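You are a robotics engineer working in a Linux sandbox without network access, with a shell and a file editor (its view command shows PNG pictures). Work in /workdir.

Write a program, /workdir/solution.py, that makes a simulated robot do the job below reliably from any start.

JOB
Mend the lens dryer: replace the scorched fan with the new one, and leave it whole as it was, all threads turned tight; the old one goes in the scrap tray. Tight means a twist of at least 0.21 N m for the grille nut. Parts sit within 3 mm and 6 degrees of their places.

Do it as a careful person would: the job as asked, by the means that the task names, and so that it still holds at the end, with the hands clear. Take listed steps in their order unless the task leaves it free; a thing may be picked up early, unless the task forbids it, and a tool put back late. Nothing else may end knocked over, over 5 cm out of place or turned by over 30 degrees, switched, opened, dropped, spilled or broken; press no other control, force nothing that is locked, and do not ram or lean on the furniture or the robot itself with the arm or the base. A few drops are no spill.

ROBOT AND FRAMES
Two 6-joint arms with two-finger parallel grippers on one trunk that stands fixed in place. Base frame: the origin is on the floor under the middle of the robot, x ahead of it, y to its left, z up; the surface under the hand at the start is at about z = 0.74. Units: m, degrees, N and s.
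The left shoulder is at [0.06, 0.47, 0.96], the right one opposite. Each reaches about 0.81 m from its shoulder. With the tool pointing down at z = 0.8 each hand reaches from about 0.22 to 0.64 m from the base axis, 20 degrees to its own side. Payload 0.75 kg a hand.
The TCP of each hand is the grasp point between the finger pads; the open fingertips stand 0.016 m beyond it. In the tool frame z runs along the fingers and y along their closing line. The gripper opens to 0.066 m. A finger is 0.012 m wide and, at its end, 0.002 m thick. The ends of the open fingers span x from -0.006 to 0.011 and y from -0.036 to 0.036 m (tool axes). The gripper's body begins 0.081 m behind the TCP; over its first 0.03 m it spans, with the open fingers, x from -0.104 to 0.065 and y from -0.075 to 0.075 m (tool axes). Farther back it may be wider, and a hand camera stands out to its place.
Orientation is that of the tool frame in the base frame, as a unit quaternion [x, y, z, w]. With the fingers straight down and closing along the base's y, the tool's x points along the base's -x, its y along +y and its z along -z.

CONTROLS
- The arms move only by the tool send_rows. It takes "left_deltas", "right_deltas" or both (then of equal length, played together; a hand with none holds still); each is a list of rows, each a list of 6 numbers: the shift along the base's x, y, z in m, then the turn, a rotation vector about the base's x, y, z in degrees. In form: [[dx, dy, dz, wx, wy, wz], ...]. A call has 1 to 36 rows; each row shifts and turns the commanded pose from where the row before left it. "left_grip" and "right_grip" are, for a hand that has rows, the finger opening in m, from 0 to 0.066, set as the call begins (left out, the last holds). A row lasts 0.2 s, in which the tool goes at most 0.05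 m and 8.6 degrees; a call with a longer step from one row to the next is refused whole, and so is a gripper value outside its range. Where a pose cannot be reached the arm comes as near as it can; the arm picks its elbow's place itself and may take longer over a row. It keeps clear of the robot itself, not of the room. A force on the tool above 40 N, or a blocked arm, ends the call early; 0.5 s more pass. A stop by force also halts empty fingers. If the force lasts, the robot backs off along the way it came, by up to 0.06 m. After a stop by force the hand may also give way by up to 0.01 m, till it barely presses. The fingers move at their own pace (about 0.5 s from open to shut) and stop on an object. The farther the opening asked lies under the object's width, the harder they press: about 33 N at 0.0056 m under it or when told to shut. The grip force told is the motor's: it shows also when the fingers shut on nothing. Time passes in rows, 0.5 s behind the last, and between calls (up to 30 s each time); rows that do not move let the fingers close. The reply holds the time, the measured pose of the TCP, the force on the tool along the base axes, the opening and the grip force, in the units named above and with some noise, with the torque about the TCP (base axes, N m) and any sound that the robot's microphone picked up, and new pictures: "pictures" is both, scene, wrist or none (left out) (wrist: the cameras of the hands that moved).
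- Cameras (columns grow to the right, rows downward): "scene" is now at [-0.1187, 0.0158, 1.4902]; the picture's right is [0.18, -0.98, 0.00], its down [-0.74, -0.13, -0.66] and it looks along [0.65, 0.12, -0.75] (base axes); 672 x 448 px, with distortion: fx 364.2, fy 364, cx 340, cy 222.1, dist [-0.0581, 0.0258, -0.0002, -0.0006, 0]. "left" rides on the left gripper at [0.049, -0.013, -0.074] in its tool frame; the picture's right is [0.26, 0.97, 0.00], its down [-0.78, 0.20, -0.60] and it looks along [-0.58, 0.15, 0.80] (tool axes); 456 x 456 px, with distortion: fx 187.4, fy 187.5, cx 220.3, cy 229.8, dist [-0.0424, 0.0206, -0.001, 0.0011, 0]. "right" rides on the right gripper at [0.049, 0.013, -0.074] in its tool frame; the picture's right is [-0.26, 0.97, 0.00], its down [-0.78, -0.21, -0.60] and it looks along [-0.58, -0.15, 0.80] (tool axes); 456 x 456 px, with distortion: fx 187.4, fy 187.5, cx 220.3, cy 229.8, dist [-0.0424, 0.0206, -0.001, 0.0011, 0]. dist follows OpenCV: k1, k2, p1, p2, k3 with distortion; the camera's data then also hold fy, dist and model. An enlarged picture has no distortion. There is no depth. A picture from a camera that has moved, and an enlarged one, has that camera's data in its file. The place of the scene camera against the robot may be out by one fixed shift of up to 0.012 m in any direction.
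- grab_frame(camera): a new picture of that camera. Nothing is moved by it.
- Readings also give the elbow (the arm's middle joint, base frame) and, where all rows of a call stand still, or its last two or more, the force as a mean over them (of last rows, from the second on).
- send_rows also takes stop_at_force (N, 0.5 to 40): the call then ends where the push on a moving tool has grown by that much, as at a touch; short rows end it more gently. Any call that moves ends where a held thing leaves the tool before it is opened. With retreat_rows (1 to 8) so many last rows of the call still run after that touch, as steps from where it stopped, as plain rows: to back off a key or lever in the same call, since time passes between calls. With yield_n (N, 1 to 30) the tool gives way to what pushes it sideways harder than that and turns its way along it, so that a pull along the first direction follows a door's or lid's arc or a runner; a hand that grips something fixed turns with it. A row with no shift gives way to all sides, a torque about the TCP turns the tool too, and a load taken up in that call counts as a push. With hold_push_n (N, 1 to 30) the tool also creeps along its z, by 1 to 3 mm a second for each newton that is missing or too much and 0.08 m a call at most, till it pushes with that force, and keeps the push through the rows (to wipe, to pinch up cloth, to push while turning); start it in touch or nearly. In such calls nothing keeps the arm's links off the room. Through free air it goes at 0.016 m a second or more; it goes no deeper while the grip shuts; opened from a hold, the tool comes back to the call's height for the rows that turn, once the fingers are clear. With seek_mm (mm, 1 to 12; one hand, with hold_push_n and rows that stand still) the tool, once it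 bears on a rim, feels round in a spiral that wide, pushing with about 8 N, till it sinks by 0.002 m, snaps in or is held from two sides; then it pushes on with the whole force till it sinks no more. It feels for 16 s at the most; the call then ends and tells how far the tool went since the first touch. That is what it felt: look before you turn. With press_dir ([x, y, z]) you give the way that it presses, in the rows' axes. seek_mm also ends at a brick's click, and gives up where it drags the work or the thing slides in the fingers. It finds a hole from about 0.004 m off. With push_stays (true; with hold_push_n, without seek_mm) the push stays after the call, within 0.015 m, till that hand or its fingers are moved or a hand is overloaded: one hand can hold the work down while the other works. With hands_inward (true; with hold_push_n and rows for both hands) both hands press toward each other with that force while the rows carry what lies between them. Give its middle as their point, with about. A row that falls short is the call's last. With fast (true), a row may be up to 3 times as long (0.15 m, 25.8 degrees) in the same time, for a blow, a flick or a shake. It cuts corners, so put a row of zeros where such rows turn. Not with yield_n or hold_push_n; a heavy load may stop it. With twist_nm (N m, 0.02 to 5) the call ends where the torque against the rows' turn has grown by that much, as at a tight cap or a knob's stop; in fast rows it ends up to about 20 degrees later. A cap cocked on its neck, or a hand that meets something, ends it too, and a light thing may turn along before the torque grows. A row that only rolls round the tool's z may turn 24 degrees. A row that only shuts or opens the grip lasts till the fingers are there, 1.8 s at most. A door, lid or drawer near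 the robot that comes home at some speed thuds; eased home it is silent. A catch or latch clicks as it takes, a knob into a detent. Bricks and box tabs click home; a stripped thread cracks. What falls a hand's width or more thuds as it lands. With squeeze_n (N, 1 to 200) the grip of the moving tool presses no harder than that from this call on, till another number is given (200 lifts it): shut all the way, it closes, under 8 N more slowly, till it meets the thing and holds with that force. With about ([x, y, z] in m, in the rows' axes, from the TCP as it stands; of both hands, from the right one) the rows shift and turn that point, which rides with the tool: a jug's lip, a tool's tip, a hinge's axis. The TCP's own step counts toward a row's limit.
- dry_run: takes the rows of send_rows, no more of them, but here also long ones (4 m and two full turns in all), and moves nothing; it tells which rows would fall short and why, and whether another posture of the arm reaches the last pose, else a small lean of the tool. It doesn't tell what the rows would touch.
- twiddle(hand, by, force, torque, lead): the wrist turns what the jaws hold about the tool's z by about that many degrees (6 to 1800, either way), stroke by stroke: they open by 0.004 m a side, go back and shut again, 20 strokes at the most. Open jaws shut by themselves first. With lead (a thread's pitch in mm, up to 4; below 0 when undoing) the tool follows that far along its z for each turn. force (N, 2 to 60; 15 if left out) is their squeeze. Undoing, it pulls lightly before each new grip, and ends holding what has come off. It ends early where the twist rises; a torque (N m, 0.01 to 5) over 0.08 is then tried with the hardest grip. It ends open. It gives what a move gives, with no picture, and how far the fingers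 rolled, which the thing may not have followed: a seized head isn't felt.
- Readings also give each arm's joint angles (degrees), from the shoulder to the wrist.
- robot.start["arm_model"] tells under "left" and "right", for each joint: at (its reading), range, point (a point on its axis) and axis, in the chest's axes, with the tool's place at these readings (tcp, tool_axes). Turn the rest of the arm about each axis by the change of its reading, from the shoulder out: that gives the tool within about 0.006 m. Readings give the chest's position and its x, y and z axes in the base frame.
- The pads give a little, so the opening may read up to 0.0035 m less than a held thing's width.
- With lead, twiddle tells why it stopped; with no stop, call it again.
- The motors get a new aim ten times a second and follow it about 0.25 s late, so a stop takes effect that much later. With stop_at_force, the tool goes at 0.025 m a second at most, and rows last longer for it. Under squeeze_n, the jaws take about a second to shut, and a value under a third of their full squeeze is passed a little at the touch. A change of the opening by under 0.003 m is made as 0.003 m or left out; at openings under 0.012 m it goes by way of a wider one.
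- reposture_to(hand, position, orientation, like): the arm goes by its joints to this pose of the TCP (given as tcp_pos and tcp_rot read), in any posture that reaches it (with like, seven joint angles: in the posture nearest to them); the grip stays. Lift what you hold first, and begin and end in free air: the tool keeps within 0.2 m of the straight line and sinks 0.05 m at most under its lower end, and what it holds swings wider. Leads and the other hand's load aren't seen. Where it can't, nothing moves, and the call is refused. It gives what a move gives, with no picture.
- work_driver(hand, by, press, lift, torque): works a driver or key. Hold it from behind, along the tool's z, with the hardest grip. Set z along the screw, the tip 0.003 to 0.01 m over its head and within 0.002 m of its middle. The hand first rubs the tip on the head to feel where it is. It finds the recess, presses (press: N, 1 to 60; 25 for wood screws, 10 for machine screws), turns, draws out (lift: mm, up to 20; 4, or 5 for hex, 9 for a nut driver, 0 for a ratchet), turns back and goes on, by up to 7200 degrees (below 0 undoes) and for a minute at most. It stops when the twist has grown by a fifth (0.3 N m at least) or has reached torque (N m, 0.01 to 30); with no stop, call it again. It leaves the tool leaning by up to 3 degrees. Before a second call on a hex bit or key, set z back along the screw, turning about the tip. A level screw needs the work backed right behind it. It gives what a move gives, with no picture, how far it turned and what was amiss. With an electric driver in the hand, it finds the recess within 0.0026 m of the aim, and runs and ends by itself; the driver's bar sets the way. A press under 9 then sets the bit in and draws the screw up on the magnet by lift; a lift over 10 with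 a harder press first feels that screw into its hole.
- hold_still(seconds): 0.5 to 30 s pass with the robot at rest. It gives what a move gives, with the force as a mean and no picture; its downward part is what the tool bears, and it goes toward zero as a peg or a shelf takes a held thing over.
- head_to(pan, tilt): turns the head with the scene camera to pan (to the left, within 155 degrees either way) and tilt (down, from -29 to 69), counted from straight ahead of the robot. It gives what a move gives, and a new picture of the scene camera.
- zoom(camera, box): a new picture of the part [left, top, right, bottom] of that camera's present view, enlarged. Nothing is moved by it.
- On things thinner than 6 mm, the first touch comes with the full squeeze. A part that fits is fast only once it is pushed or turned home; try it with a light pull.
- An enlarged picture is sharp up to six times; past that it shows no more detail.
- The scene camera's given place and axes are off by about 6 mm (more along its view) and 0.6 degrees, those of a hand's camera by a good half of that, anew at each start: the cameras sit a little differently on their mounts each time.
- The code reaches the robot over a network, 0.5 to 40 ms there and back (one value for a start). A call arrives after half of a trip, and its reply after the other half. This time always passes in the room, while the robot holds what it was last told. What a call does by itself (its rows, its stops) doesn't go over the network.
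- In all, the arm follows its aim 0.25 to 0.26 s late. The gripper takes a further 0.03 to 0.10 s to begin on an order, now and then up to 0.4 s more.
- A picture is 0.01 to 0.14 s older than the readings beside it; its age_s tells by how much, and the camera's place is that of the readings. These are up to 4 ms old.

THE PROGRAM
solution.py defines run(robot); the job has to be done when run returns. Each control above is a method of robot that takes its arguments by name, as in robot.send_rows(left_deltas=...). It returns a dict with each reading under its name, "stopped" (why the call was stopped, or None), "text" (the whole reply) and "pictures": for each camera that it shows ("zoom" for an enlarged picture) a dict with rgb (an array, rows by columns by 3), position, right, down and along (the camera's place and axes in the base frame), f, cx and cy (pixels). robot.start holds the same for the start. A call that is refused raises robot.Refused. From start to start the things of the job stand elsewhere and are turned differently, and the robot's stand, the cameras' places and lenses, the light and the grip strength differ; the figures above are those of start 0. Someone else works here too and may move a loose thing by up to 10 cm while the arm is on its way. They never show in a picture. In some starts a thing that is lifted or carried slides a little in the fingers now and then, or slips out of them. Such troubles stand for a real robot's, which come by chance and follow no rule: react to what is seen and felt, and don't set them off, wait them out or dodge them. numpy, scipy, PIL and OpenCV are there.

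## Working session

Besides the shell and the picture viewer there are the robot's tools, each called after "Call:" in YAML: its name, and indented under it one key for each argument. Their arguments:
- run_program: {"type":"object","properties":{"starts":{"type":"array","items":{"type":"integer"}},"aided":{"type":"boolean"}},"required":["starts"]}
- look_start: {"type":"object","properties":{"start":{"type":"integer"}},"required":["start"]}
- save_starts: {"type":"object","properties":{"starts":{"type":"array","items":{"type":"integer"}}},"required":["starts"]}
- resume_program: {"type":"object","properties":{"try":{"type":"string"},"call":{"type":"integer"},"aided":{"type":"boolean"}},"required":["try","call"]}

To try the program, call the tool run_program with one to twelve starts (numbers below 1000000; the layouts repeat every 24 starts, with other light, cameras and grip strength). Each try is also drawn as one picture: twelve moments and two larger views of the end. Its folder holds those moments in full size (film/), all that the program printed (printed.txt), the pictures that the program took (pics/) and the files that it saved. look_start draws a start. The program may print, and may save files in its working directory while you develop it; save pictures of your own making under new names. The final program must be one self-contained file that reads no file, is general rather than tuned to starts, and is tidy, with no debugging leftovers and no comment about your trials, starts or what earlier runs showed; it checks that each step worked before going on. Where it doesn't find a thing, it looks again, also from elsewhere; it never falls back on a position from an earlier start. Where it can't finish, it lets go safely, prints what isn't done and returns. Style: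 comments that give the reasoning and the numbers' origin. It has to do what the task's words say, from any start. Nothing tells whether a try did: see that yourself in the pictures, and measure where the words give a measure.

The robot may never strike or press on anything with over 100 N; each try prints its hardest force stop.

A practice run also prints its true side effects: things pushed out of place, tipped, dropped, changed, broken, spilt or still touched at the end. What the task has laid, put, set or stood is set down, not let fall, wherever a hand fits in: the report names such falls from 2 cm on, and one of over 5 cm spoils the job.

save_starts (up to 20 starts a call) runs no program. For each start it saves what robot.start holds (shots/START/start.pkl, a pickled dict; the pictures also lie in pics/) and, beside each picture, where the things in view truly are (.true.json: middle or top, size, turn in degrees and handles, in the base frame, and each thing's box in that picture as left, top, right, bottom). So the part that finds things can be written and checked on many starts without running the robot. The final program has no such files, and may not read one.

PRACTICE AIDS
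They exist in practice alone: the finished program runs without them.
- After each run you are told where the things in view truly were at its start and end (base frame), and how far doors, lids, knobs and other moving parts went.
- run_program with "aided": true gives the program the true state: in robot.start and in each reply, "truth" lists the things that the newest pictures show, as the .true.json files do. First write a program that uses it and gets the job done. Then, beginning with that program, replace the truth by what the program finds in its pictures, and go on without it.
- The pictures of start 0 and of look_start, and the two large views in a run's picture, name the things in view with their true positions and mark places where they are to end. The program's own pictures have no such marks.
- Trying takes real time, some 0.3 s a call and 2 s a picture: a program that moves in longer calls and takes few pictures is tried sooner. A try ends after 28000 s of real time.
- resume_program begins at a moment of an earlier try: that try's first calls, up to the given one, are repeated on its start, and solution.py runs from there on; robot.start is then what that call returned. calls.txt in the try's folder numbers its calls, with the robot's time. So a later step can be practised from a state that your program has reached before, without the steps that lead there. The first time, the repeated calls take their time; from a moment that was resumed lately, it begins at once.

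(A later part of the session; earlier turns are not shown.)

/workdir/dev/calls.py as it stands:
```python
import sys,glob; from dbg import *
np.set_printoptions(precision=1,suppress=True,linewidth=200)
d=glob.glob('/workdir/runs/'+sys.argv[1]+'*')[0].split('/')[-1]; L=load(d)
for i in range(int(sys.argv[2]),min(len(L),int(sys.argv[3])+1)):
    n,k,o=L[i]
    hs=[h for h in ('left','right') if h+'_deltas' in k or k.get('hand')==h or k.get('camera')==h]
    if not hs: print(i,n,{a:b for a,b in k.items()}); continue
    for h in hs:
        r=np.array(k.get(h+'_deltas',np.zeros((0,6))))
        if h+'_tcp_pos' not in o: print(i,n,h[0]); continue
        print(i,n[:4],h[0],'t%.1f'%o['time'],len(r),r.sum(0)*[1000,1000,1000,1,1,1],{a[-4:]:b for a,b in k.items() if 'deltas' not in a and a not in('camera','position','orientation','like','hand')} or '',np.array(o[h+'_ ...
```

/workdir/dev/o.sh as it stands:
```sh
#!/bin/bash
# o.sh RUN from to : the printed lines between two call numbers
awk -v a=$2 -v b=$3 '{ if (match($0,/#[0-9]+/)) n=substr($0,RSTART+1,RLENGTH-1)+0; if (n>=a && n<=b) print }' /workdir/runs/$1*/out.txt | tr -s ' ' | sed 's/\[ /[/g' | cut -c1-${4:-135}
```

```bash
cd /workdir/dev; ./o.sh 036 0 9999 150 | grep -v -E 'see |^find|held|TROUBLE|facing|lift' | head -90
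```

```text
0.22 0 every row is in reach
0.24 0 every row is in reach
0.26 0 every row is in reach
0.28 0 every row is in reach
0.22 0.1 every row is in reach
0.24 0.1 every row is in reach
0.26 0.1 every row is in reach
0.28 0.1 every row is in reach
#291 STEP bring new fan t429
#319 STEP bring fan shroud t464
#355 STEP bring heater plate t505
#390 STEP bring top grille t541
Looking afresh, since the fingers met something on their way to the top grille.
#401 STEP bring top grille t556
#427 STEP bring first grille nut t584
 #440 !! send_rows: heard: thud
Looking afresh, since DROPPED.
#447 STEP locate first grille nut t608
 confirm 61 0.82/138 0.95/151
 #453 located first grille nut [444.1 -119.9 747.9] axis [4.6 -7.6 99.6] False true [442.0 -120.0 747.0] y179.0 t0
#453 STEP bring first grille nut t638
 #464 !! send_rows: heard: thud
Looking afresh, since DROPPED.
#471 STEP locate first grille nut t669
 confirm 102 0.92/140 0.90/140
 #475 located first grille nut [402.4 -116.4 748.3] axis [2.4 -0.4 -100.0] True true [400.0 -117.0 747.0] y-133.0 t180
#475 STEP pick_up first grille nut t697
#486 STEP put_down first grille nut t721
 laid at 0.4
#498 STEP locate first grille nut t742
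 confirm 67 0.94/148 0.89/124
 #502 located first grille nut [371.3 -185.5 748.6] axis [87.1 -48.8 -5.2] True true [370.0 -187.0 753.0] y-120.0 t90
#502 STEP pick_up first grille nut t770
#509 STEP put_down first grille nut t788
 laid at -3.0
#522 STEP locate first grille nut t810
 confirm 100 0.95/160 0.94/147
 #526 located first grille nut [506.1 -156.4 747.7] axis [0.5 -1.6 100.0] False true [504.0 -156.0 747.0] y-101.0 t0
#526 STEP bring first grille nut t832
Looking afresh, since DROPPED.
#543 STEP locate first grille nut t862
 confirm 10 0.85/45 0.12/19
 confirm 2 0.49/87 0.07/10
 confirm 102 0.93/167 0.98/149
 #560 located first grille nut [444.3 -252.4 746.6] axis [5.8 -15.3 -98.7] True true [444.0 -253.0 747.0] y-40.0 t180
#560 STEP pick_up first grille nut t926
#569 STEP put_down first grille nut t945
 laid at 0.1
#581 STEP locate first grille nut t965
 confirm 70 0.97/154 0.96/133
 #585 located first grille nut [511.6 -133.3 755.3] axis [84.2 -53.0 -10.1] True true [510.0 -133.0 753.0] y-124.0 t90
#585 STEP pick_up first grille nut t982
#593 STEP put_down first grille nut t998
 laid at -2.5
#606 STEP locate first grille nut t1017
 confirm 100 0.96/159 0.94/147
 #610 located first grille nut [507.4 -130.3 748.0] axis [0.7 -1.1 100.0] False true [505.0 -130.0 747.0] y155.0 t0
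#610 STEP bring first grille nut t1035
#663 STEP screw_down first grille nut t1086
#663 STEP bring second grille nut t1086
 #677 !! send_rows: heard: thud
Looking afresh, since DROPPED.
#684 STEP locate second grille nut t1117
 confirm 98 0.95/164 0.88/134
 #688 located second grille nut [349.7 76.5 749.1] axis [-1.9 0.2 100.0] False true [348.0 75.0 747.0] y66.0 t0
#688 STEP bring second grille nut t1140
Looking afresh, since DROPPED.
#706 STEP locate second grille nut t1170
 confirm 60 0.82/135 0.72/107
 #712 located second grille nut [372.8 49.5 789.5] axis [8.3 23.0 97.0] True true [371.0 48.0 787.0] y30.0 t0
#712 STEP pick_up second grille nut t1193
#728 STEP put_down second grille nut t1216
 laid at 0.5
#740 STEP bring second grille nut t1230
 #751 !! send_rows: heard: thud
Looking afresh, since DROPPED.
#758 STEP locate second grille nut t1253
 confirm 57 0.87/129 0.78/116
 #764 located second grille nut [372.0 56.0 789.0] axis [9.6 18.0 97.9] True true [371.0 55.0 787.0] y27.0 t0
#764 STEP pick_up second grille nut t1276
#783 STEP put_down second grille nut t1301
 laid at 0.7
#795 STEP bring second grille nut t1315
#817 STEP screw_down second grille nut t1337
#818 END t1343 True
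```

```bash
cd /workdir/dev; python3 calls.py 036 391 397 | cut -c1-150; ./o.sh 036 390 396; python3 calls.py 036 620 662 | cut -c1-110 | awk 'NR<45'
```

```text
391 send r t543.7 12 [ -17.9 -214.7  -21.7   -0.9    1.    -0.1] {'grip': 0.045} [ 304.8 -274.6  889.6] F [0.2, 0.9, 2.1] T [0.0, 0.07, 0.07] w45.2 q6
392 grab_frame r
393 send r t545.9 7 [  -5.1   -1.7 -111.8   -0.9    0.1   -0.9]  [ 302.9 -277.7  779.3] F [1.3, -0.3, 2.3] T [-0.01, 0.08, 0.08] w45.2 q6 -10.4 
394 grab_frame r
395 send r t547.6 5 [ -1.3  -0.7 -23.6  -0.1   0.1   0.7]  [ 301.  -279.1  756.9] F [0.8, -1.1, 11.8] T [0.07, 0.26, -0.01] w45.1 q6 -10.5 
396 send r t548.3 1 [0. 0. 0. 0. 0. 0.]  [ 301.  -279.1  756.9] F [-0.1, -1.9, 13.5] T [0.09, 0.3, -0.02] w45.1 q6 -10.5 
397 send r t550.1 1 [0. 0. 0. 0. 0. 0.] {'grip': 0.05} [ 300.8 -279.5  757. ] F [0.7, 0.6, 2.5] T [0.03, 0.15, 0.05] w50.4 q6 -10.4 
 #390 see dryer 0.87/152 [358.3 -21.4 0.1] y48.1 tilt [0.2 0.2] true [356.0 -22.0 795.0] y-132.0 t0
 lift 0.04 cant -1.2 (0.97) [0.0 -0.2] heater plate
#390 STEP bring top grille t541
 #392 see top grille 1.00/218 [338.7 -233.2 -0.3] y48.1 tilt [0.1 0.1] true [339.0 -234.0 747.0] y-132.0 t0
 #394 see top grille 0.95/162 [339.1 -232.4 -0.7] y48.3 tilt [-0.0 -0.0] true [339.0 -234.0 747.0] y-132.0 t0
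#395 TROUBLE
Looking afresh, since the fingers met something on their way to the top grille.
find dryer (431, 0.91, array([0.0, 0.6]))
find top grille (232, 1.0, array([5.1, 1.4]))
find first grille nut (144, 0.86, array([0.1, 0.0]))
find second grille nut (139, 0.83, array([-0.0, 0.0]))
620 send r t1051.6 1 [-0.1 -1.9 -0.1 -0.5  0.  -0.2]  [ 508.  -130.3  765.9] F [8.9, 7.3, -3.3] T [-0.02, 0.11
621 send r t1052.6 2 [-4.2 -1.3 -5.1 -0.1  0.8  0. ]  [ 504.4 -131.7  762.2] F [5.4, 4.7, -3.1] T [-0.03, -0.0
622 send r t1053.3 1 [ 2.1 -0.4  0.  -0.1 -0.6  0. ]  [ 505.4 -133.4  762.1] F [2.7, 1.1, -1.6] T [0.0, 0.12, 
623 send r t1054.0 1 [ 0.5  2.   0.1  0.6 -0.2  0.2]  [ 505.5 -132.3  762.2] F [0.2, 0.6, -1.7] T [-0.06, 0.02
624 send r t1054.8 1 [-4.   0.9 -7.8 -0.5  0.7  0.3]  [ 507.  -130.5  762.3] F [4.1, 4.0, 0.5] T [-0.05, 0.04,
625 send r t1056.2 1 [0. 0. 0. 0. 0. 0.] {'grip': 0.0} [ 506.8 -130.3  761.7] F [8.1, 4.9, 1.9] T [-0.13, 0.05
626 send r t1060.0 16 [-194.    60.1  119.7   -1.5    2.   -13. ]  [317.  -68.8 891.5] F [1.2, 0.4, 1.6] T [-0
627 grab_frame r
628 send r t1061.2 2 [  2.5  -1.1 -11.    0.2   0.8  -0.8]  [316.  -69.2 880.3] F [0.5, 2.2, 2.0] T [-0.09, -0
629 grab_frame r
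630 send r t1062.5 3 [ 3.5  4.2 -2.9  0.7  0.3  0.4]  [317.3 -66.4 873.1] F [-4.4, -6.9, -1.0] T [0.03, -0.1, 
631 grab_frame r
632 send r t1063.4 1 [ 2.2 -0.8 -0.1 -0.2 -0.6 -0.5]  [319.7 -66.9 872.9] F [-4.2, -6.2, 0.1] T [-0.01, 0.08, 
633 send r t1064.1 1 [-2.2 -1.1 -5.2 -0.4  0.7 -0.2]  [320.2 -66.3 872.4] F [-0.4, -0.7, 4.3] T [-0.12, 0.03, 
634 send r t1064.9 1 [-2.6 -1.5 -3.6 -0.3  0.7  0.8]  [320.2 -66.3 872.4] F [-2.8, -3.2, 6.2] T [0.05, -0.14, 
635 send r t1065.6 1 [-1.2 -0.4 -1.4 -0.1  0.3  0.2]  [320.2 -66.3 872.4] F [-1.5, -2.0, 7.2] T [-0.01, -0.1, 
636 send r t1066.4 1 [-0.9 -0.5 -1.5 -0.2  0.3 -0. ]  [320.3 -66.3 872.4] F [2.5, 3.1, 12.2] T [-0.22, 0.02, -
637 send r t1067.1 1 [-1.  -0.6 -1.4 -0.2  0.3 -0. ]  [320.3 -66.4 872.4] F [1.0, -0.2, 8.0] T [0.05, -0.11, -
638 send r t1067.8 1 [-0.9 -0.5 -1.4 -0.1  0.3  0.2]  [320.3 -66.4 872.4] F [2.2, 2.9, 11.3] T [-0.12, -0.03, 
639 send r t1068.8 2 [-0.  -0.1 -6.  -0.  -0.  -0. ]  [320.8 -65.8 871.8] F [1.4, 3.5, 15.9] T [-0.19, 0.06, -
640 grab_frame r
641 send r t1069.6 1 [ 2.9  4.2 13.1  1.2 -0.8 -0. ]  [318.8 -67.5 869.3] F [-0.9, -0.9, 0.9] T [0.01, -0.06, 
642 send r t1070.8 3 [-1.5 -1.1 21.   1.1 -1.6 -0.2]  [319.  -69.  877.7] F [5.1, 6.6, -2.3] T [0.09, 0.0, 0.0
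643 grab_frame r
644 send r t1071.8 2 [-0.5  1.  -4.1  0.8 -0.7 -0.1]  [319.4 -69.5 875.1] F [7.1, 6.8, -2.9] T [-0.04, 0.08, 0
645 grab_frame r
646 send r t1073.0 2 [-1.3  1.4 -1.1  0.8 -0.3  0. ]  [318.1 -67.9 872.6] F [5.7, 7.9, -2.3] T [-0.12, 0.0, 0.
647 send r t1073.9 2 [-0.1  0.1  0.3  0.   0.  -0. ]  [317.  -67.9 872.2] F [5.9, 7.6, -2.4] T [-0.11, 0.01, 0
648 send r t1074.8 2 [ 3.1 -1.2  0.8  0.1 -0.1 -0.2]  [316.6 -68.1 872.3] F [2.0, 2.7, -2.1] T [0.06, -0.1, -0
649 send r t1075.8 2 [ 2.   0.7  1.6  0.3 -0.2  0.1]  [317.  -67.6 873.3] F [2.4, 4.0, -3.0] T [-0.09, 0.0, -0
650 send r t1076.5 1 [ 2.1 -0.2 -0.  -0.  -0.6 -0.4]  [318.3 -68.5 873.2] F [1.9, 1.5, -3.0] T [0.02, 0.02, 0.
651 send r t1077.3 1 [-0.1  1.5  0.1  0.4  0.   0.2]  [319.  -65.5 873.6] F [2.0, 5.3, -2.7] T [-0.1, 0.0, -0.
652 send r t1078.0 1 [-0.3 -1.8 -0.1 -0.5  0.1  0.3]  [319.3 -67.3 874.1] F [2.5, 3.2, -3.1] T [0.09, 0.02, -0
653 send r t1078.8 1 [-1.   0.3  0.   0.1  0.3  0.1]  [318.2 -67.6 874.3] F [1.5, 1.7, -3.5] T [0.07, -0.09, -
654 send r t1079.6 1 [-0.6 -1.  -5.3 -0.3  0.3 -0.7]  [318.1 -66.1 874.3] F [3.4, 5.7, -1.0] T [-0.08, 0.01, 0
655 send r t1080.3 1 [-0.1 -2.  -4.6 -0.7  0.1 -0.1]  [317.9 -68.2 872.1] F [3.5, 3.6, 0.3] T [-0.01, 0.04, 0.
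656 send r t1081.1 1 [-0.8 -0.5 -5.3 -0.2  0.2  0.3]  [317.9 -68.3 871.4] F [0.3, 1.2, 0.3] T [-0.03, -0.04, -
657 send r t1081.8 1 [-0.5  0.3 -4.   0.1  0.1  0.2]  [318.3 -68.2 869.7] F [-0.1, 1.0, 2.6] T [-0.07, 0.01, 0
658 send r t1082.8 2 [ 0.1  0.  -6.  -0.  -0.  -0. ]  [318.1 -68.  865.2] F [-0.3, 1.1, 9.2] T [-0.24, 0.04, -
659 grab_frame r
660 send r t1084.6 1 [0. 0. 0. 0. 0. 0.] {'grip': 0.05} [318.5 -68.5 865.3] F [-0.2, -0.6, 0.2] T [0.06, 0.06,
661 send r t1085.6 2 [ 3.8  5.7 37.6  2.1 -1.4  0. ]  [319.  -64.7 884.7] F [0.6, 0.1, -4.5] T [0.0, -0.04, -0
662 send r t1086.5 2 [ 0.4  2.  10.5  0.2 -0.1  0. ]  [320.3 -63.4 895.8] F [1.8, 3.3, -3.6] T [-0.03, 0.1, 0.
```

```bash
cd /workdir/dev; ls; wc -l vis.py arm.py table.py job.py devlib.py; cat build.sh; cat job.py
```

```text
006_start23.pkl
006_start5.pkl
a1.py
a10.py
a2.py
a3.py
a4.py
a5.py
a6.py
a7.pkl
a7.py
a8.py
a9.py
a9b.py
arm.py
arm_old.py
b1.py
b2.py
b3.py
b4.py
b5.py
b6.py
b7.py
build.sh
c1.py
c2.pkl
c2.py
c3.py
c4.py
calls.py
d1.py
d2.py
d3.py
d4.py
d5.py
dbg.py
devlib.py
e1.py
e10.py
e11.py
e12.py
e13.py
e2.py
e3.py
e4.py
e5.py
e6.py
e7.py
e8.py
e9.py
ed.py
elib.py
ev.py
jl.py
job.py
job_old.py
kin.py
m.png
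m1.png
m2.png
m3.png
mont.py
mv.py
o.sh
off.py
r.py
s.sh
sc0.png
sc1.png
sc2.png
sc3.png
summ.py
table.py
tr.py
v.py
v2.py
vis.py
vis_old.py
xlib.py
  434 vis.py
  299 arm.py
   58 table.py
  764 job.py
   64 devlib.py
 1619 total
#!/bin/bash
cd /workdir/dev; cat vis.py arm.py table.py job.py devlib.py "$@" > ../solution.py; python3 -m py_compile ../solution.py


STUD_TIP, SHAFT_TIP = 111 * MM, 60 * MM
LOOK_LEVEL, TRAVEL_LEVEL = TABLE + 155 * MM, TABLE + 200 * MM
PAD = np.array([1, 0, 12]) * MM
STROKE, PITCH, THREAD = 324 * DEG, 1 * MM, 6 * MM
TIGHT, TIGHTEN_TO = 0.27, 0.33
LEAN = 37 * DEG
TRUNK = 0.15


def hand_points(opening):
    """Points on the outside of the hand, in the tool frame."""
    finger = np.array([[x, y, z] for z, y, xs in ((16, 3, (-6, 11)), (-20, 18, (-15, 0, 16)), (-48, 35, (-26, 0, 20, 34)),
                                                  (-48, 60, (20, 34))) for x in xs]) * MM + [0, opening / 2, 0]
    body = [[x, y, -81] for x in np.linspace(-104, 65, 12) for y in np.linspace(-75, 75, 11) if x > -45 or abs(y) < 35]
    cameras = [[x, y, z] for x, z in ((35, -62), (50, -62), (68, -62), (80, -95), (-130, -120)) for y in (-30, -15, 0, 15, 30)]
    wrist = [[x, y, z] for z in range(-110, -240, -25) for x in (-45, -15, 15, 45) for y in (-45, -15, 15, 45)]
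    return np.vstack([finger, finger * [1, -1, 1], np.array(body + cameras + wrist) * MM])


class Thing:
    """Something that stands on the table. Its frame lies in the middle of its foot."""
    round, fitted, askew = False, False, False

    def __init__(self, name, solids):
        self.name, self.solids, self.pose, self.last = name, solids, None, np.eye(4)
        self.middle = UP * max(solid.z1 for solid in solids) / 2
        self.outline = np.vstack([shape.outline()[0][::6] for shape in solids[0].shapes]) @ np.eye(2, 3)

    def upright(self, pose):
        """The pose, set level on the table about the thing's middle."""
        return frame([*apply(pose, self.middle)[:2], TABLE], yaw=heading_of(pose[:3, 0]))

    def lying(self, R):
        """The thing's pose when it is turned so and rests on a level surface, over that surface's origin."""
        return frame(UP * ((self.outline @ R[2]).max() + abs(self.middle @ R[2])) - R @ self.middle, R)

    def put(self, pose):
        """Note a new pose. Every thing looks the same after a half turn; its ends keep their names."""
        self.pose = self.last = pose @ frame(yaw=np.pi * (pose[:3, 0] @ self.last[:3, 0] < 0))


class Part(Thing):
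    """A thing with a seat on the base. While it is fitted, it lies on its studs or shaft, lift above that seat."""
    holes, first_lift, play, leans, lost = np.zeros((1, 3)), 0.0, 3.5 * MM, [0], False

    def __init__(self, name, solids, x, z, fitted=True):
        super().__init__(name, solids)
        self.seat, self.fitted, self.lift = frame([x * MM, 0, z * MM]), fitted, 0.0

    def on_base(self):
        return raised(self.seat, self.lift)

    def lose(self, pose):
        """Note that the part has to be looked for, beginning at this pose."""
        self.lost, self.fitted, self.askew, self.pose, self.last = True, False, True, None, pose

    def turn_out(self, pose):
        """Note where the lost part was found. If that is nearly flat on the table, or on edge, it is just so."""
        slant = np.pi - lean_of(pose)
        rest = np.round(slant / (90 * DEG)) * 90 * DEG
        R = turn(unit(np.cross(UP, pose[:3, 2])) * (rest - slant)) @ pose[:3, :3]
        place = frame(self.upright(pose)[:3, 3]) @ self.lying(R)
        rests = np.abs(apply(place - pose, self.outline)).max() < 10 * MM
        self.lost, self.askew = False, rest > 0 or not rests
        self.put(place if rests else pose)

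    def grasps(self, leans):
        """Poses of the tool in the part's frame, leant by so many degrees about the fingers' closing line."""
        return [place @ frame(R=tool_down(0) @ turn([0, -lean * DEG, 0])) @ frame(-PAD)
                for lean in leans for place in self.pad_places(lean * DEG)]


class Nut(Part):
    round, tip, width, opening, first_lift = True, STUD_TIP, 27 * MM, 50 * MM, THREAD
    snug, twist = False, 0.0
    tilts = [[0, 90]]

    def pad_places(self, lean):
        return [frame(UP * (8.5 + 3.5 * np.cos(lean)) * MM)]


class Fan(Part):
    round, tip, width, opening, leans = True, SHAFT_TIP, 16 * MM, 36 * MM, range(0, 31, 5)
    tilts = [[0, 30]]

    def pad_places(self, lean):
        back = 7 * MM * max(np.sin(lean), 0)
        return [frame([back, 0, 21 * MM + back])]


class Plate(Part):
    tip, width, opening, play = STUD_TIP, 23 * MM, 45 * MM, 5 * MM
    holes = np.array([[-60, 0, 0], [60, 0, 0]]) * MM
    tilts = [[0, 25], [25, 0]]

    def pad_places(self, _):
        ear = frame([-55.5 * MM, 0, max(10 * MM, 2 * self.middle[2] - 12 * MM)])
        return [ear, frame(yaw=np.pi) @ ear]


class Job:
    def __init__(self, robot):
        self.robot = robot
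        self.arms = [Arm(robot, side) for side in ("left", "right")]
        self.base, self.tray = Thing("dryer", BASE), Thing("scrap tray", TRAY)
        self.old, self.new = Fan("scorched fan", OLD_FAN, 0, 41.5), Fan("new fan", NEW_FAN, 0, 41.5, fitted=False)
        self.plates = [Plate("fan shroud", SHROUD, 0, 40), Plate("heater plate", HEATER, 0, 68), Plate("top grille", GRILLE, 0, 83)]
        self.nuts = [Nut("first grille nut", NUT, -60, 98), Nut("second grille nut", NUT, 60, 98)]
        self.parts = [self.old, self.new] + self.plates + self.nuts
        self.arm, self.held, self.hold = self.arms[0], None, None
        self.scrapped, self.room, self.leeway = False, None, None
        self.drawn, self.tries = 0.0, []

    # Where things are

    def place_of(self, thing):
        if thing is self.held:
            return self.arm.pose @ self.hold
        return self.base.pose @ thing.on_base() if thing.fitted else thing.pose

    def goal_of(self, part):
        return raised(self.tray.pose, 4 * MM) if part is self.old else self.base.pose @ part.seat

    def over_tips(self, part):
        """How far the foot of each of the part's holes lies above the tips of the studs or the shaft."""
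        return apply(inv(self.base.pose) @ self.place_of(part), part.holes)[:, 2] - part.tip

    def bodies(self, without=(), seen_from=np.eye(4)):
        things = [thing for thing in [self.base, self.tray] + self.parts if thing not in without]
        return [(thing.solids, inv(seen_from) @ self.place_of(thing)) for thing in things
                if thing is self.held or (self.base if thing.fitted else thing).pose is not None]

    def match(self, thing, picture, camera, guess, doubt, lean=0.5 * DEG, but=None):
        """Fit a thing, with the parts on it, that stands within about doubt of the guess."""
        group = [part for part in self.parts if thing is self.base and part.fitted and part not in (self.held, but)]
        parts = [(thing.solids, np.eye(4))] + [(part.solids, part.on_base()) for part in group]
        guess = inv(camera) @ (guess if thing.askew else thing.upright(guess))
        found = fit(picture, parts, guess, [doubt, doubt, 0.13 * lean, lean, lean, doubt / 0.1], self.bodies([thing] + group, camera),
                    1.3 * doubt * picture.f[0] / np.linalg.norm(guess[:3, 3]), thing.middle)
        if doubt > 8 * MM and found.share > 0.35:
            return self.match(thing, picture, camera, camera @ found.T, 8 * MM, lean, but)
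        return found

    def least_share(self, thing):
        """The share of a thing's edges that has to show. A lost part may hide much of the dryer."""
        return 0.25 if thing is self.base and any(part.lost for part in self.parts) else 0.5

    def patches(self, thing, picture, camera, height=0.0):
        """The free places at a height over the table where the thing's colour shows; best first."""
        return [point for point in blobs(picture, camera, thing.solids[0], height) if self.is_free(thing, frame(point))]

    def find(self, thing, picture, camera, least_share):
        """Look for a thing on the table in a whole picture: where it was last, then wherever its colour shows."""
        yaws = [0] if thing.round else np.arange(0, 180, 22.5) * DEG
        best = None
        for guesses in [[thing.last]] + [[frame(point, yaw=yaw) for yaw in yaws] for point in self.patches(thing, picture, camera)[:5]]:
            for guess in guesses:
                found = self.match(thing, picture, camera, guess, 30 * MM)
                if (found.share > least_share and found.count > 50 and self.is_free(thing, camera @ found.T)
                        and (best is None or found.count * found.share > best.count * best.share)):
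                    best = found
            if best is not None and best.share > 0.8:
                break
        note('find', thing.name, best and (int(best.count), round(float(best.share), 2), (camera @ best.T - thing.last)[:2, 3] / MM))
        if best is not None:
            thing.put(thing.upright(camera @ best.T))
        return best is not None

    def is_free(self, thing, pose):
        """Whether the thing can be there: its middle lies not in the leaflet with its pictures, nor in another thing."""
        middle = apply(pose, thing.middle)
        for solids, T in self.bodies([thing, self.held]):
            local = apply(inv(T), [middle])
            twin = solids is thing.solids and solids[0].shapes[0].distance(local) < 8 * MM
            if twin or any(solid.distance(local) < 0 for solid in solids):
                return False
        return self.leeway is None or lookup(self.leeway, middle) > 10 * MM

    def look_down(self, point, roll=0.0):
        """Bring the nearer hand's camera high over a point, or as near to that as the arm goes."""
        arm = min(self.arms, key=lambda arm: np.linalg.norm(point - arm.shoulder))
        self.take_turn(arm)
        R = tool_down(arm.facing(point) + roll)
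        offset = (point + 15 * MM * R[:, 0] - arm.shoulder)[:2]
        offset = unit(offset) * np.clip(np.linalg.norm(offset), 0.2, 0.62)
        arm.travel(frame([*(arm.shoulder[:2] + offset), TRAVEL_LEVEL], R), TRAVEL_LEVEL, grip=66 * MM)
        return arm

    def glance(self, pan=0, tilt=52):
        """A picture of the head's camera, and that camera's pose."""
        data = self.robot.head_to(pan=pan, tilt=tilt)["pictures"]["scene"]
        picture = Picture(data, white_point(data["rgb"]))
        return picture, picture.told

    def views(self):
        """Pictures of the table from ever more places: from the head first, then from the hands above it."""
        for pan, tilt in (0, 52), (30, 60), (-30, 60):
            for arm in self.arms:
                self.park(arm)
            yield self.glance(pan, tilt)
        for y in [] if self.held else [0.3, 0.1, -0.1, -0.3]:
            yield self.look_down(np.array([0.45, y, TABLE])).shot()

    def loose(self):
        """The things that stand on the table and are still needed, but for the dryer."""
        parts = [part for part in self.parts if not (part.fitted or part.askew or part is self.held)]
        return [part for part in parts if part is not self.old] if self.scrapped else [self.tray] + parts

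    def survey(self):
        """Find all that should stand on the table. A part that does not show is left to a closer search."""
        missing = [self.base] + self.loose()
        for thing in missing:
            thing.pose = None
        for picture, camera in self.views():
            missing = [thing for thing in missing if not self.find(thing, picture, camera, self.least_share(thing) + 0.1)]
            if self.room is None:
                self.room, self.leeway = map_table(picture, camera, self.bodies())
            if not missing:
                break
        for thing in missing:
            if thing not in self.parts:
                raise Trouble(f"the {thing.name} is nowhere to be seen")
            thing.lose(thing.last)

    def locate(self, part):
        """Search for a lost part: on its seat, where it was last, on the dryer, then wherever its colour shows."""
        seat = self.base.pose @ part.on_base()
        choice = self.choose(part, seat)
        if choice and np.linalg.norm((part.last - seat)[:2, 3]) < 40 * MM:
            self.hover(choice[0], self.tool_for(choice[0], part, choice[1], seat), None, grip=part.opening)
            if self.is_seated(part):
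                part.lost, part.fitted, part.askew = False, True, False
                return
        patches = (point for view in self.views() for point in self.patches(part, *view)[:3])
        searched = []
        for point in itertools.chain([part.last[:3, 3], self.base.pose[:3, 3]], patches):
            if lookup(self.room, point) > -0.1 and all(np.linalg.norm((point - other)[:2]) > 40 * MM for other in searched):
                searched.append(point)
                if self.inspect(part, point):
                    return
        raise Trouble(f"the {part.name} is nowhere to be seen")

    def candidates(self, part, point, picture, camera):
        """Fits of a part that lies at any height and slant near a point; best first."""
        yaws = np.arange(0, 360, 22.5) * DEG
        turns = [turn(UP * yaw) for yaw in yaws[:1 if part.round else 8]]
        turns += [turn(UP * yaw) @ turn(np.r_[tilt, 0] * DEG) for tilt in part.tilts for yaw in yaws]
        fits = []
        for height, lean in (0, 1.5 * DEG), (35 * MM, 12 * DEG), (90 * MM, 12 * DEG):
            places = [place for place in self.patches(part, picture, camera, height) if np.linalg.norm((place - point)[:2]) < 0.12]
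            for place in places[:2] + [np.r_[point[:2], TABLE + height]]:
                fits += [self.match(part, picture, camera, frame(place) @ part.lying(R), 25 * MM, lean) for R in turns]
        fits = [found for found in fits if found.share > 0.45 and self.is_free(part, camera @ found.T)]
        return sorted(fits, key=lambda found: -found.count * found.share)

    def confirm(self, part, fits, first_camera, picture, camera):
        """The pose, out of the fits from one side, that an enlarged picture from another side bears out; or None."""
        slack = np.diag(np.repeat([5 * MM, 3 * DEG], 3) ** 2)
        pairs = [(first, fit(picture, [(part.solids, np.eye(4))], inv(camera) @ first_camera @ first.T, first.cov + slack,
                             self.bodies([part], camera), 25, part.middle)) for first in fits]
        first, second = max(pairs, key=lambda pair: sum(found.count * found.share ** 2 for found in pair))
        note('   confirm', len(fits), '%.2f/%d %.2f/%d' % (first.share, first.count, second.share, second.count))
< truncated lines 353-512 >
...(arm.width - part.width) > 3.5 * MM:
            part.lose(self.place_of(part))
            raise Trouble(f"the fingers did not close on the {part.name}")
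        arm.least_width = part.width - 4 * MM

    def take(self, part):
        self.hold, self.held = inv(self.arm.pose) @ self.place_of(part), part
        show(self.arm, 'gripped')
        part.fitted, part.lift = self.place_of(part)[2, 3] > TABLE + 25 * MM, part.first_lift
        if part.fitted:
            self.draw_off(part)
        part.fitted, part.askew, part.pose = False, False, None

    def let_go(self, part):
        self.arm.nudge(grip=part.opening)
        self.held = None

    def come_down(self, part, thing, goal):
        """Lower the open fingers round the part; the goal is worked out anew after each look."""
        arm = self.arm
        for height in 22 * MM, 0:
            if np.linalg.norm((goal() - arm.pose)[:2, 3]) > 8 * MM:
                arm.move(raised(goal(), arm.pose[2, 3] - goal()[2, 3]))
            arm.move(raised(goal(), height), 0.1 if height else 0.03)
            if height:
                self.see(thing)

    def pick(self, part, arm, grasp):
        thing = self.base if part.fitted else part
        tool = self.tool_for(arm, part, grasp, self.place_of(part))
        grasp = inv(self.place_of(part)) @ tool
        self.hover(arm, tool, None if part.askew else thing, grip=part.opening)
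        self.come_down(part, thing, lambda: self.place_of(part) @ grasp)
        self.grip(part, self.place_of(part) @ grasp)
        self.take(part)

    def draw_off(self, part):
        """Lift the held part off its studs or shaft, and see that the dryer has not come up with it."""
        arm = self.arm
        clear = lambda: self.over_tips(part).max()
        for _ in range(12):
            if clear() > 3 * MM or arm.force[2] < -16:
                break
            arm.slide(min(5 * MM - clear(), 12 * MM))
            show(arm, 'draw')
        self.see(self.base)
        note_rel(self, 'drawn')
        if clear() < -1 * MM:
            raise Trouble(f"the {part.name} does not come off")

    def touch_down(self, travel):
        """Sink till something bears the held part: the force rises, or the hand falls behind its aim."""
        arm = self.arm
        start, free = arm.pose[2, 3], min(arm.force[2], 4)
        for sunk in np.arange(3 * MM, travel, 3 * MM):
            arm.slide(-3 * MM)
            show(arm, 'sink')
            if arm.force[2] > max(free + 4, 7) or arm.pose[2, 3] > start - sunk + 5 * MM:
                return
        raise Trouble(f"nothing bears the {self.held.name}")

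    def lay(self, part, place, thing=None):
        """Set the held part down at a place on the table, or in a thing that stands there."""
        arm = self.arm
        tool = self.tool_for(arm, part, inv(self.hold), place)
        place = tool @ self.hold
        offset = inv(thing.pose) @ place if thing else None
        self.hover(arm, tool, thing)
        if thing:
            place = thing.pose @ offset
        else:
            self.see_held(*arm.shot())
        tool = place @ inv(self.hold)
        too_high = lambda height: arm.pose[2, 3] > tool[2, 3] + height
        arm.move(raised(tool, 20 * MM))
        if not too_high(35 * MM):
            arm.move(raised(tool, 9 * MM), 0.03)
            self.touch_down(35 * MM)
        note('      laid at %.1f' % ((arm.pose[2, 3] - tool[2, 3]) / MM))
        if too_high(10 * MM):
            self.room = np.minimum(self.room, np.linalg.norm(CELLS - place[:3, 3], axis=-1) - 20 * MM)
            raise Trouble(f"something is in the way where the {part.name} was to lie")
        part.pose = part.last = self.place_of(part)
        self.let_go(part)
        arm.move(raised(arm.pose, 45 * MM))
        if place[2, 2] > np.cos(5 * DEG):
            self.see(part)
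        else:
            part.lose(part.pose)

    def thread(self, part, lift):
        """Lower the held part over its studs or shaft till it lies about lift above its seat."""
        arm = self.arm
        tool = self.tool_for(arm, part, inv(self.hold), self.goal_of(part))
        seat = frame(part.seat[:3, 3], yaw=heading_of((inv(self.base.pose) @ tool @ self.hold)[:3, 0]))
        entry = part.tip - seat[2, 3]
        goal = lambda height: self.base.pose @ frame([x, y, height]) @ seat @ inv(self.hold)
        height = lambda: entry + self.over_tips(part).mean()
        self.hover(arm, tool, self.base)
        for x, y in np.array([[0, 0], [0, 0], [1, 0], [-1, 0], [0, 1], [0, -1]]) * 1.5 * MM:
            arm.move(goal(entry + 12 * MM), 0.06)
            self.see(self.base)
            arm.move(goal(entry + 4 * MM), 0.02)
            self.see(self.base)
            point = apply(self.hold, part.holes.mean(0))
            arm.settle(goal(entry + 3 * MM), point, 0.9 * MM)
            note_rel(self, 'aligned')
            for _ in range(6):
                if height() < entry - 1 * MM:
                    break
                arm.steer(goal(height()), point, 1.5 * MM)
                note_rel(self, 'sink')
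            arm.slide(-6 * MM)
            self.see_held(*arm.shot())
            note_rel(self, 'entered')
            if self.over_tips(part).max() < -3.5 * MM:
                break
            arm.slide(entry + 4 * MM - height())
        else:
            raise Trouble(f"the {part.name} does not go on")
        part.fitted = True
        for _ in range(8):
            if height() < lift + 5 * MM or arm.force[2] > 9:
                break
            arm.slide(-min(height() - lift - 2 * MM, 12 * MM))
            note_rel(self, 'down')
        if arm.force[2] < 7:
            self.touch_down(20 * MM)
        note_rel(self, 'borne')

    # Nuts

    def stroke_start(self, arm, nut, roll):
        """The tool's pose round a fitted nut, with the wrist rolled so far from its middle."""
        place = apply(self.base.pose @ nut.seat, UP * nut.lift)
        return frame(place, yaw=arm.facing(place) + roll) @ nut.grasps([0])[0]

    def shortfall(self, nut, shift=0.0):
        """By how much the better arm fails to reach over the nut's stud, were the dryer shifted lengthwise."""
        tool = self.base.pose @ frame([shift + nut.seat[0, 3], 0, nut.tip + 5 * MM]) @ nut.grasps([0])[0]
        return min(arm.stretch(tool) for arm in self.arms)

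    def reach_round(self, nut, roll):
        choice = self.choose(nut, self.place_of(nut))
        if choice is None:
            raise Trouble(f"no hand gets at the {nut.name}")
        arm = choice[0]
        self.hover(arm, self.stroke_start(arm, nut, roll), self.base, grip=nut.opening)
        self.come_down(nut, self.base, lambda: self.stroke_start(arm, nut, roll))
        return arm

    def unscrew(self, nut):
        arm, rise = self.reach_round(nut, -STROKE / 2), PITCH * STROKE / (2 * np.pi)
        nut.snug, nut.twist, nut.lift = False, 0.0, min(nut.lift, THREAD - rise)
        while True:
            self.see(self.base)
            self.grip(nut, self.stroke_start(arm, nut, -STROKE / 2))
            if nut.lift > THREAD:
                arm.roll(STROKE / 2)
                return self.take(nut)
            arm.roll(STROKE, rise)
            show(arm, 'turned')
            nut.lift += rise
            self.let_go(nut)
            arm.roll(-STROKE, step=20 * DEG)

    def screw_down(self, nut):
        arm, rise = self.reach_round(nut, STROKE / 2), PITCH * STROKE / (2 * np.pi)
        for _ in range(10):
            self.see(self.base)
            self.grip(nut, self.stroke_start(arm, nut, STROKE / 2))
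            stopped = arm.roll(-STROKE, -rise, twist_nm=0.12)
            show(arm, 'turned')
            self.let_go(nut)
            if stopped:
                arm.move(raised(arm.pose, LOOK_LEVEL - arm.pose[2, 3]))
                arm.anchor()
                nut.lift = 0.0
                nut.snug = self.is_seated(nut)
                break
            nut.lift = max(nut.lift - rise, rise)
            arm.roll(STROKE, step=20 * DEG)
        if not nut.snug:
            nut.lift = THREAD / 2
            raise Trouble(f"the {nut.name} does not run down to the grille")

    def tighten(self, nut):
        arm, idle, twists = self.reach_round(nut, 80 * DEG), [], []
        for _ in range(4):
            arm.roll(-5 * DEG)
            idle.append(arm.twist)
        self.see(self.base)
        self.grip(nut, self.stroke_start(arm, nut, 60 * DEG))
        for _ in range(50):
            arm.roll(-2.5 * DEG)
            twists.append(arm.twist - np.mean(idle))
            nut.twist = max(nut.twist, sum(twists[-2:]) / 2)
            if nut.twist > TIGHTEN_TO or sum(twist > 0.2 for twist in twists) > 7:
                break
        note('   twists', np.round(idle, 2).tolist(), np.round(twists, 2).tolist(), truth_of(nut.name, arm.pose[:3, 3]), truth_of('dryer'))
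        self.let_go(nut)
        if nut.twist < TIGHT:
            nut.snug = False
            raise Trouble(f"the {nut.name} takes a twist of only {nut.twist:.2f} N m")

    def draw_dryer(self, shift):
        """Slide the dryer lengthwise by its nearer nut; that way it neither tips nor twists the nut."""
        nut = min((nut for nut in self.nuts if nut.fitted), key=self.shortfall)
        arm = self.reach_round(nut, 0)
        self.grip(nut, self.stroke_start(arm, nut, 0))
        before = self.base.pose
        way = frame(before[:3, 0] * (shift + np.sign(shift) * 4 * MM))
        arm.move(way @ arm.pose, 0.02)
        show(arm, 'drawn')
        self.let_go(nut)
        self.base.put(way @ before)
        self.hover(arm, arm.pose, self.base)
        self.drawn += (inv(before) @ self.base.pose)[0, 3]

    def bring_in_reach(self, nut):
        for shift in sorted(np.arange(-90, 91, 5) * MM, key=abs):
            if abs(shift) > 12 * MM and self.shortfall(nut, shift) < -12 * MM and any(other.fitted for other in self.nuts):
                return self.draw_dryer(shift)
        raise Trouble(f"the {nut.name}'s stud is out of reach")

    def put_back(self, _):
        self.draw_dryer(-self.drawn)

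    # The steps of the job

    def put_down(self, part):
        """Lay the held part on the table: upright if the hand can lean so far, and where it can be fetched from."""
        arm, grasp = self.arm, inv(self.hold)
        view = self.glance()
        for thing in self.loose():
            self.find(thing, *view, 0.8)
        users, tilt = [(arm, grasp)], lean_of(grasp) - LEAN
        R = turn(UP * heading_of(self.place_of(part)[:3, 0]))
        if tilt > 0:
            R = turn(UP * arm.facing(self.base.pose[:3, 3])) @ turn([tilt, 0, 0])
        elif self.approach(arm, part, grasp, self.goal_of(part))[1] is None:
            users += filter(None, [self.choose(part, self.goal_of(part))])
        self.lay(part, self.free_spot(part, R, users))

    def pick_up(self, part):
        """Take a part however it lies, from as near to its top side as a hand gets; laying it down then turns it up."""
        for lean in 0, 15, 35, 70, 90, 143, 180:
            if choice := self.choose(part, self.place_of(part), leans={lean, -lean}):
                return self.pick(part, *choice)
        raise Trouble(f"no hand gets at the {part.name}")

    def bring(self, part):
        """Take a part to its goal. If no one hand reaches both places, it is only picked up, to be handed on by the table."""
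        choice = self.choose(part, self.place_of(part), self.goal_of(part))
        if choice is None:
            return self.pick_up(part)
        self.pick(part, *choice)
        if part is self.old:
            self.lay(part, self.goal_of(part), self.tray)
            self.scrapped = True
            return
        self.thread(part, part.first_lift)
        self.let_go(part)
        self.arm.slide(20 * MM, 0.05)
        self.hover(self.arm, self.arm.pose, None)
        if not self.is_seated(part):
            part.lose(self.place_of(part))
            raise Trouble(f"the {part.name} has not gone down to its place")

    def next_step(self):
        if self.held:
            return self.put_down, self.held
        for part in sorted(self.parts, key=lambda part: part.lost):
            if part.askew:
                return self.locate if part.lost else self.pick_up, part
        near, far = sorted(self.nuts, key=self.shortfall)
        if self.old.fitted:
            for part in [far, near] + self.plates[::-1]:
                if part.fitted and part in self.nuts:
                    return self.unscrew if self.shortfall(part) < 0 else self.bring_in_reach, part
                if part.fitted:
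                    return self.pick_up, part
        if not self.scrapped:
            return self.bring, self.old
        for part in [self.new] + self.plates:
            if not part.fitted:
                return self.bring, part
        for nut in sorted([near, far], key=lambda nut: not nut.fitted):
            if not nut.snug:
                if self.shortfall(nut) > 0:
                    return self.bring_in_reach, nut
                return self.screw_down if nut.fitted else self.bring, nut
        if far.twist < TIGHT:
            return self.tighten if self.shortfall(far) < 0 else self.bring_in_reach, far
        if abs(self.drawn) > 12 * MM:
            return self.put_back, self.base
        if near.twist < TIGHT:
            return self.tighten, near

    def back_off(self):
        """Get the working hand free after a trouble: it keeps a loose part, and leaves one that is on the dryer."""
        arm, part = self.arm, self.held
        arm.least_width = 0.0
        arm.nudge()
        gone = part and arm.width < part.width - 4 * MM
        if gone or part and part.fitted:
            if not gone:
                self.touch_down(part.tip)
            part.lose(self.place_of(part))
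            self.held = None
        if self.held:
            arm.least_width = part.width - 4 * MM
        else:
            arm.nudge(grip=min(max(arm.width, 16 * MM) + 20 * MM, 50 * MM))
        arm.move(raised(arm.pose, max(TRAVEL_LEVEL - arm.pose[2, 3], 0)))
        arm.anchor()

    def work(self):
        self.survey()
        for arm in self.arms:
            self.register(arm)
        while step := self.next_step():
            note_step(self, step)
            self.tries.append(step[0].__name__ + step[1].name)
            if self.tries.count(self.tries[-1]) > 6:
                return
            step[0](step[1])

    def run(self):
        for attempt in range(8):
            try:
                if attempt:
                    self.back_off()
                self.work()
                break
            except (Trouble, self.robot.Refused) as trouble:
                note(tag(), 'TROUBLE')
                print(f"Looking afresh, since {trouble}.")
        for arm in self.arms:
            self.park(arm)
        note(tag(), 'END t%.0f' % self.arm.reply['time'], self.next_step() is None)
```

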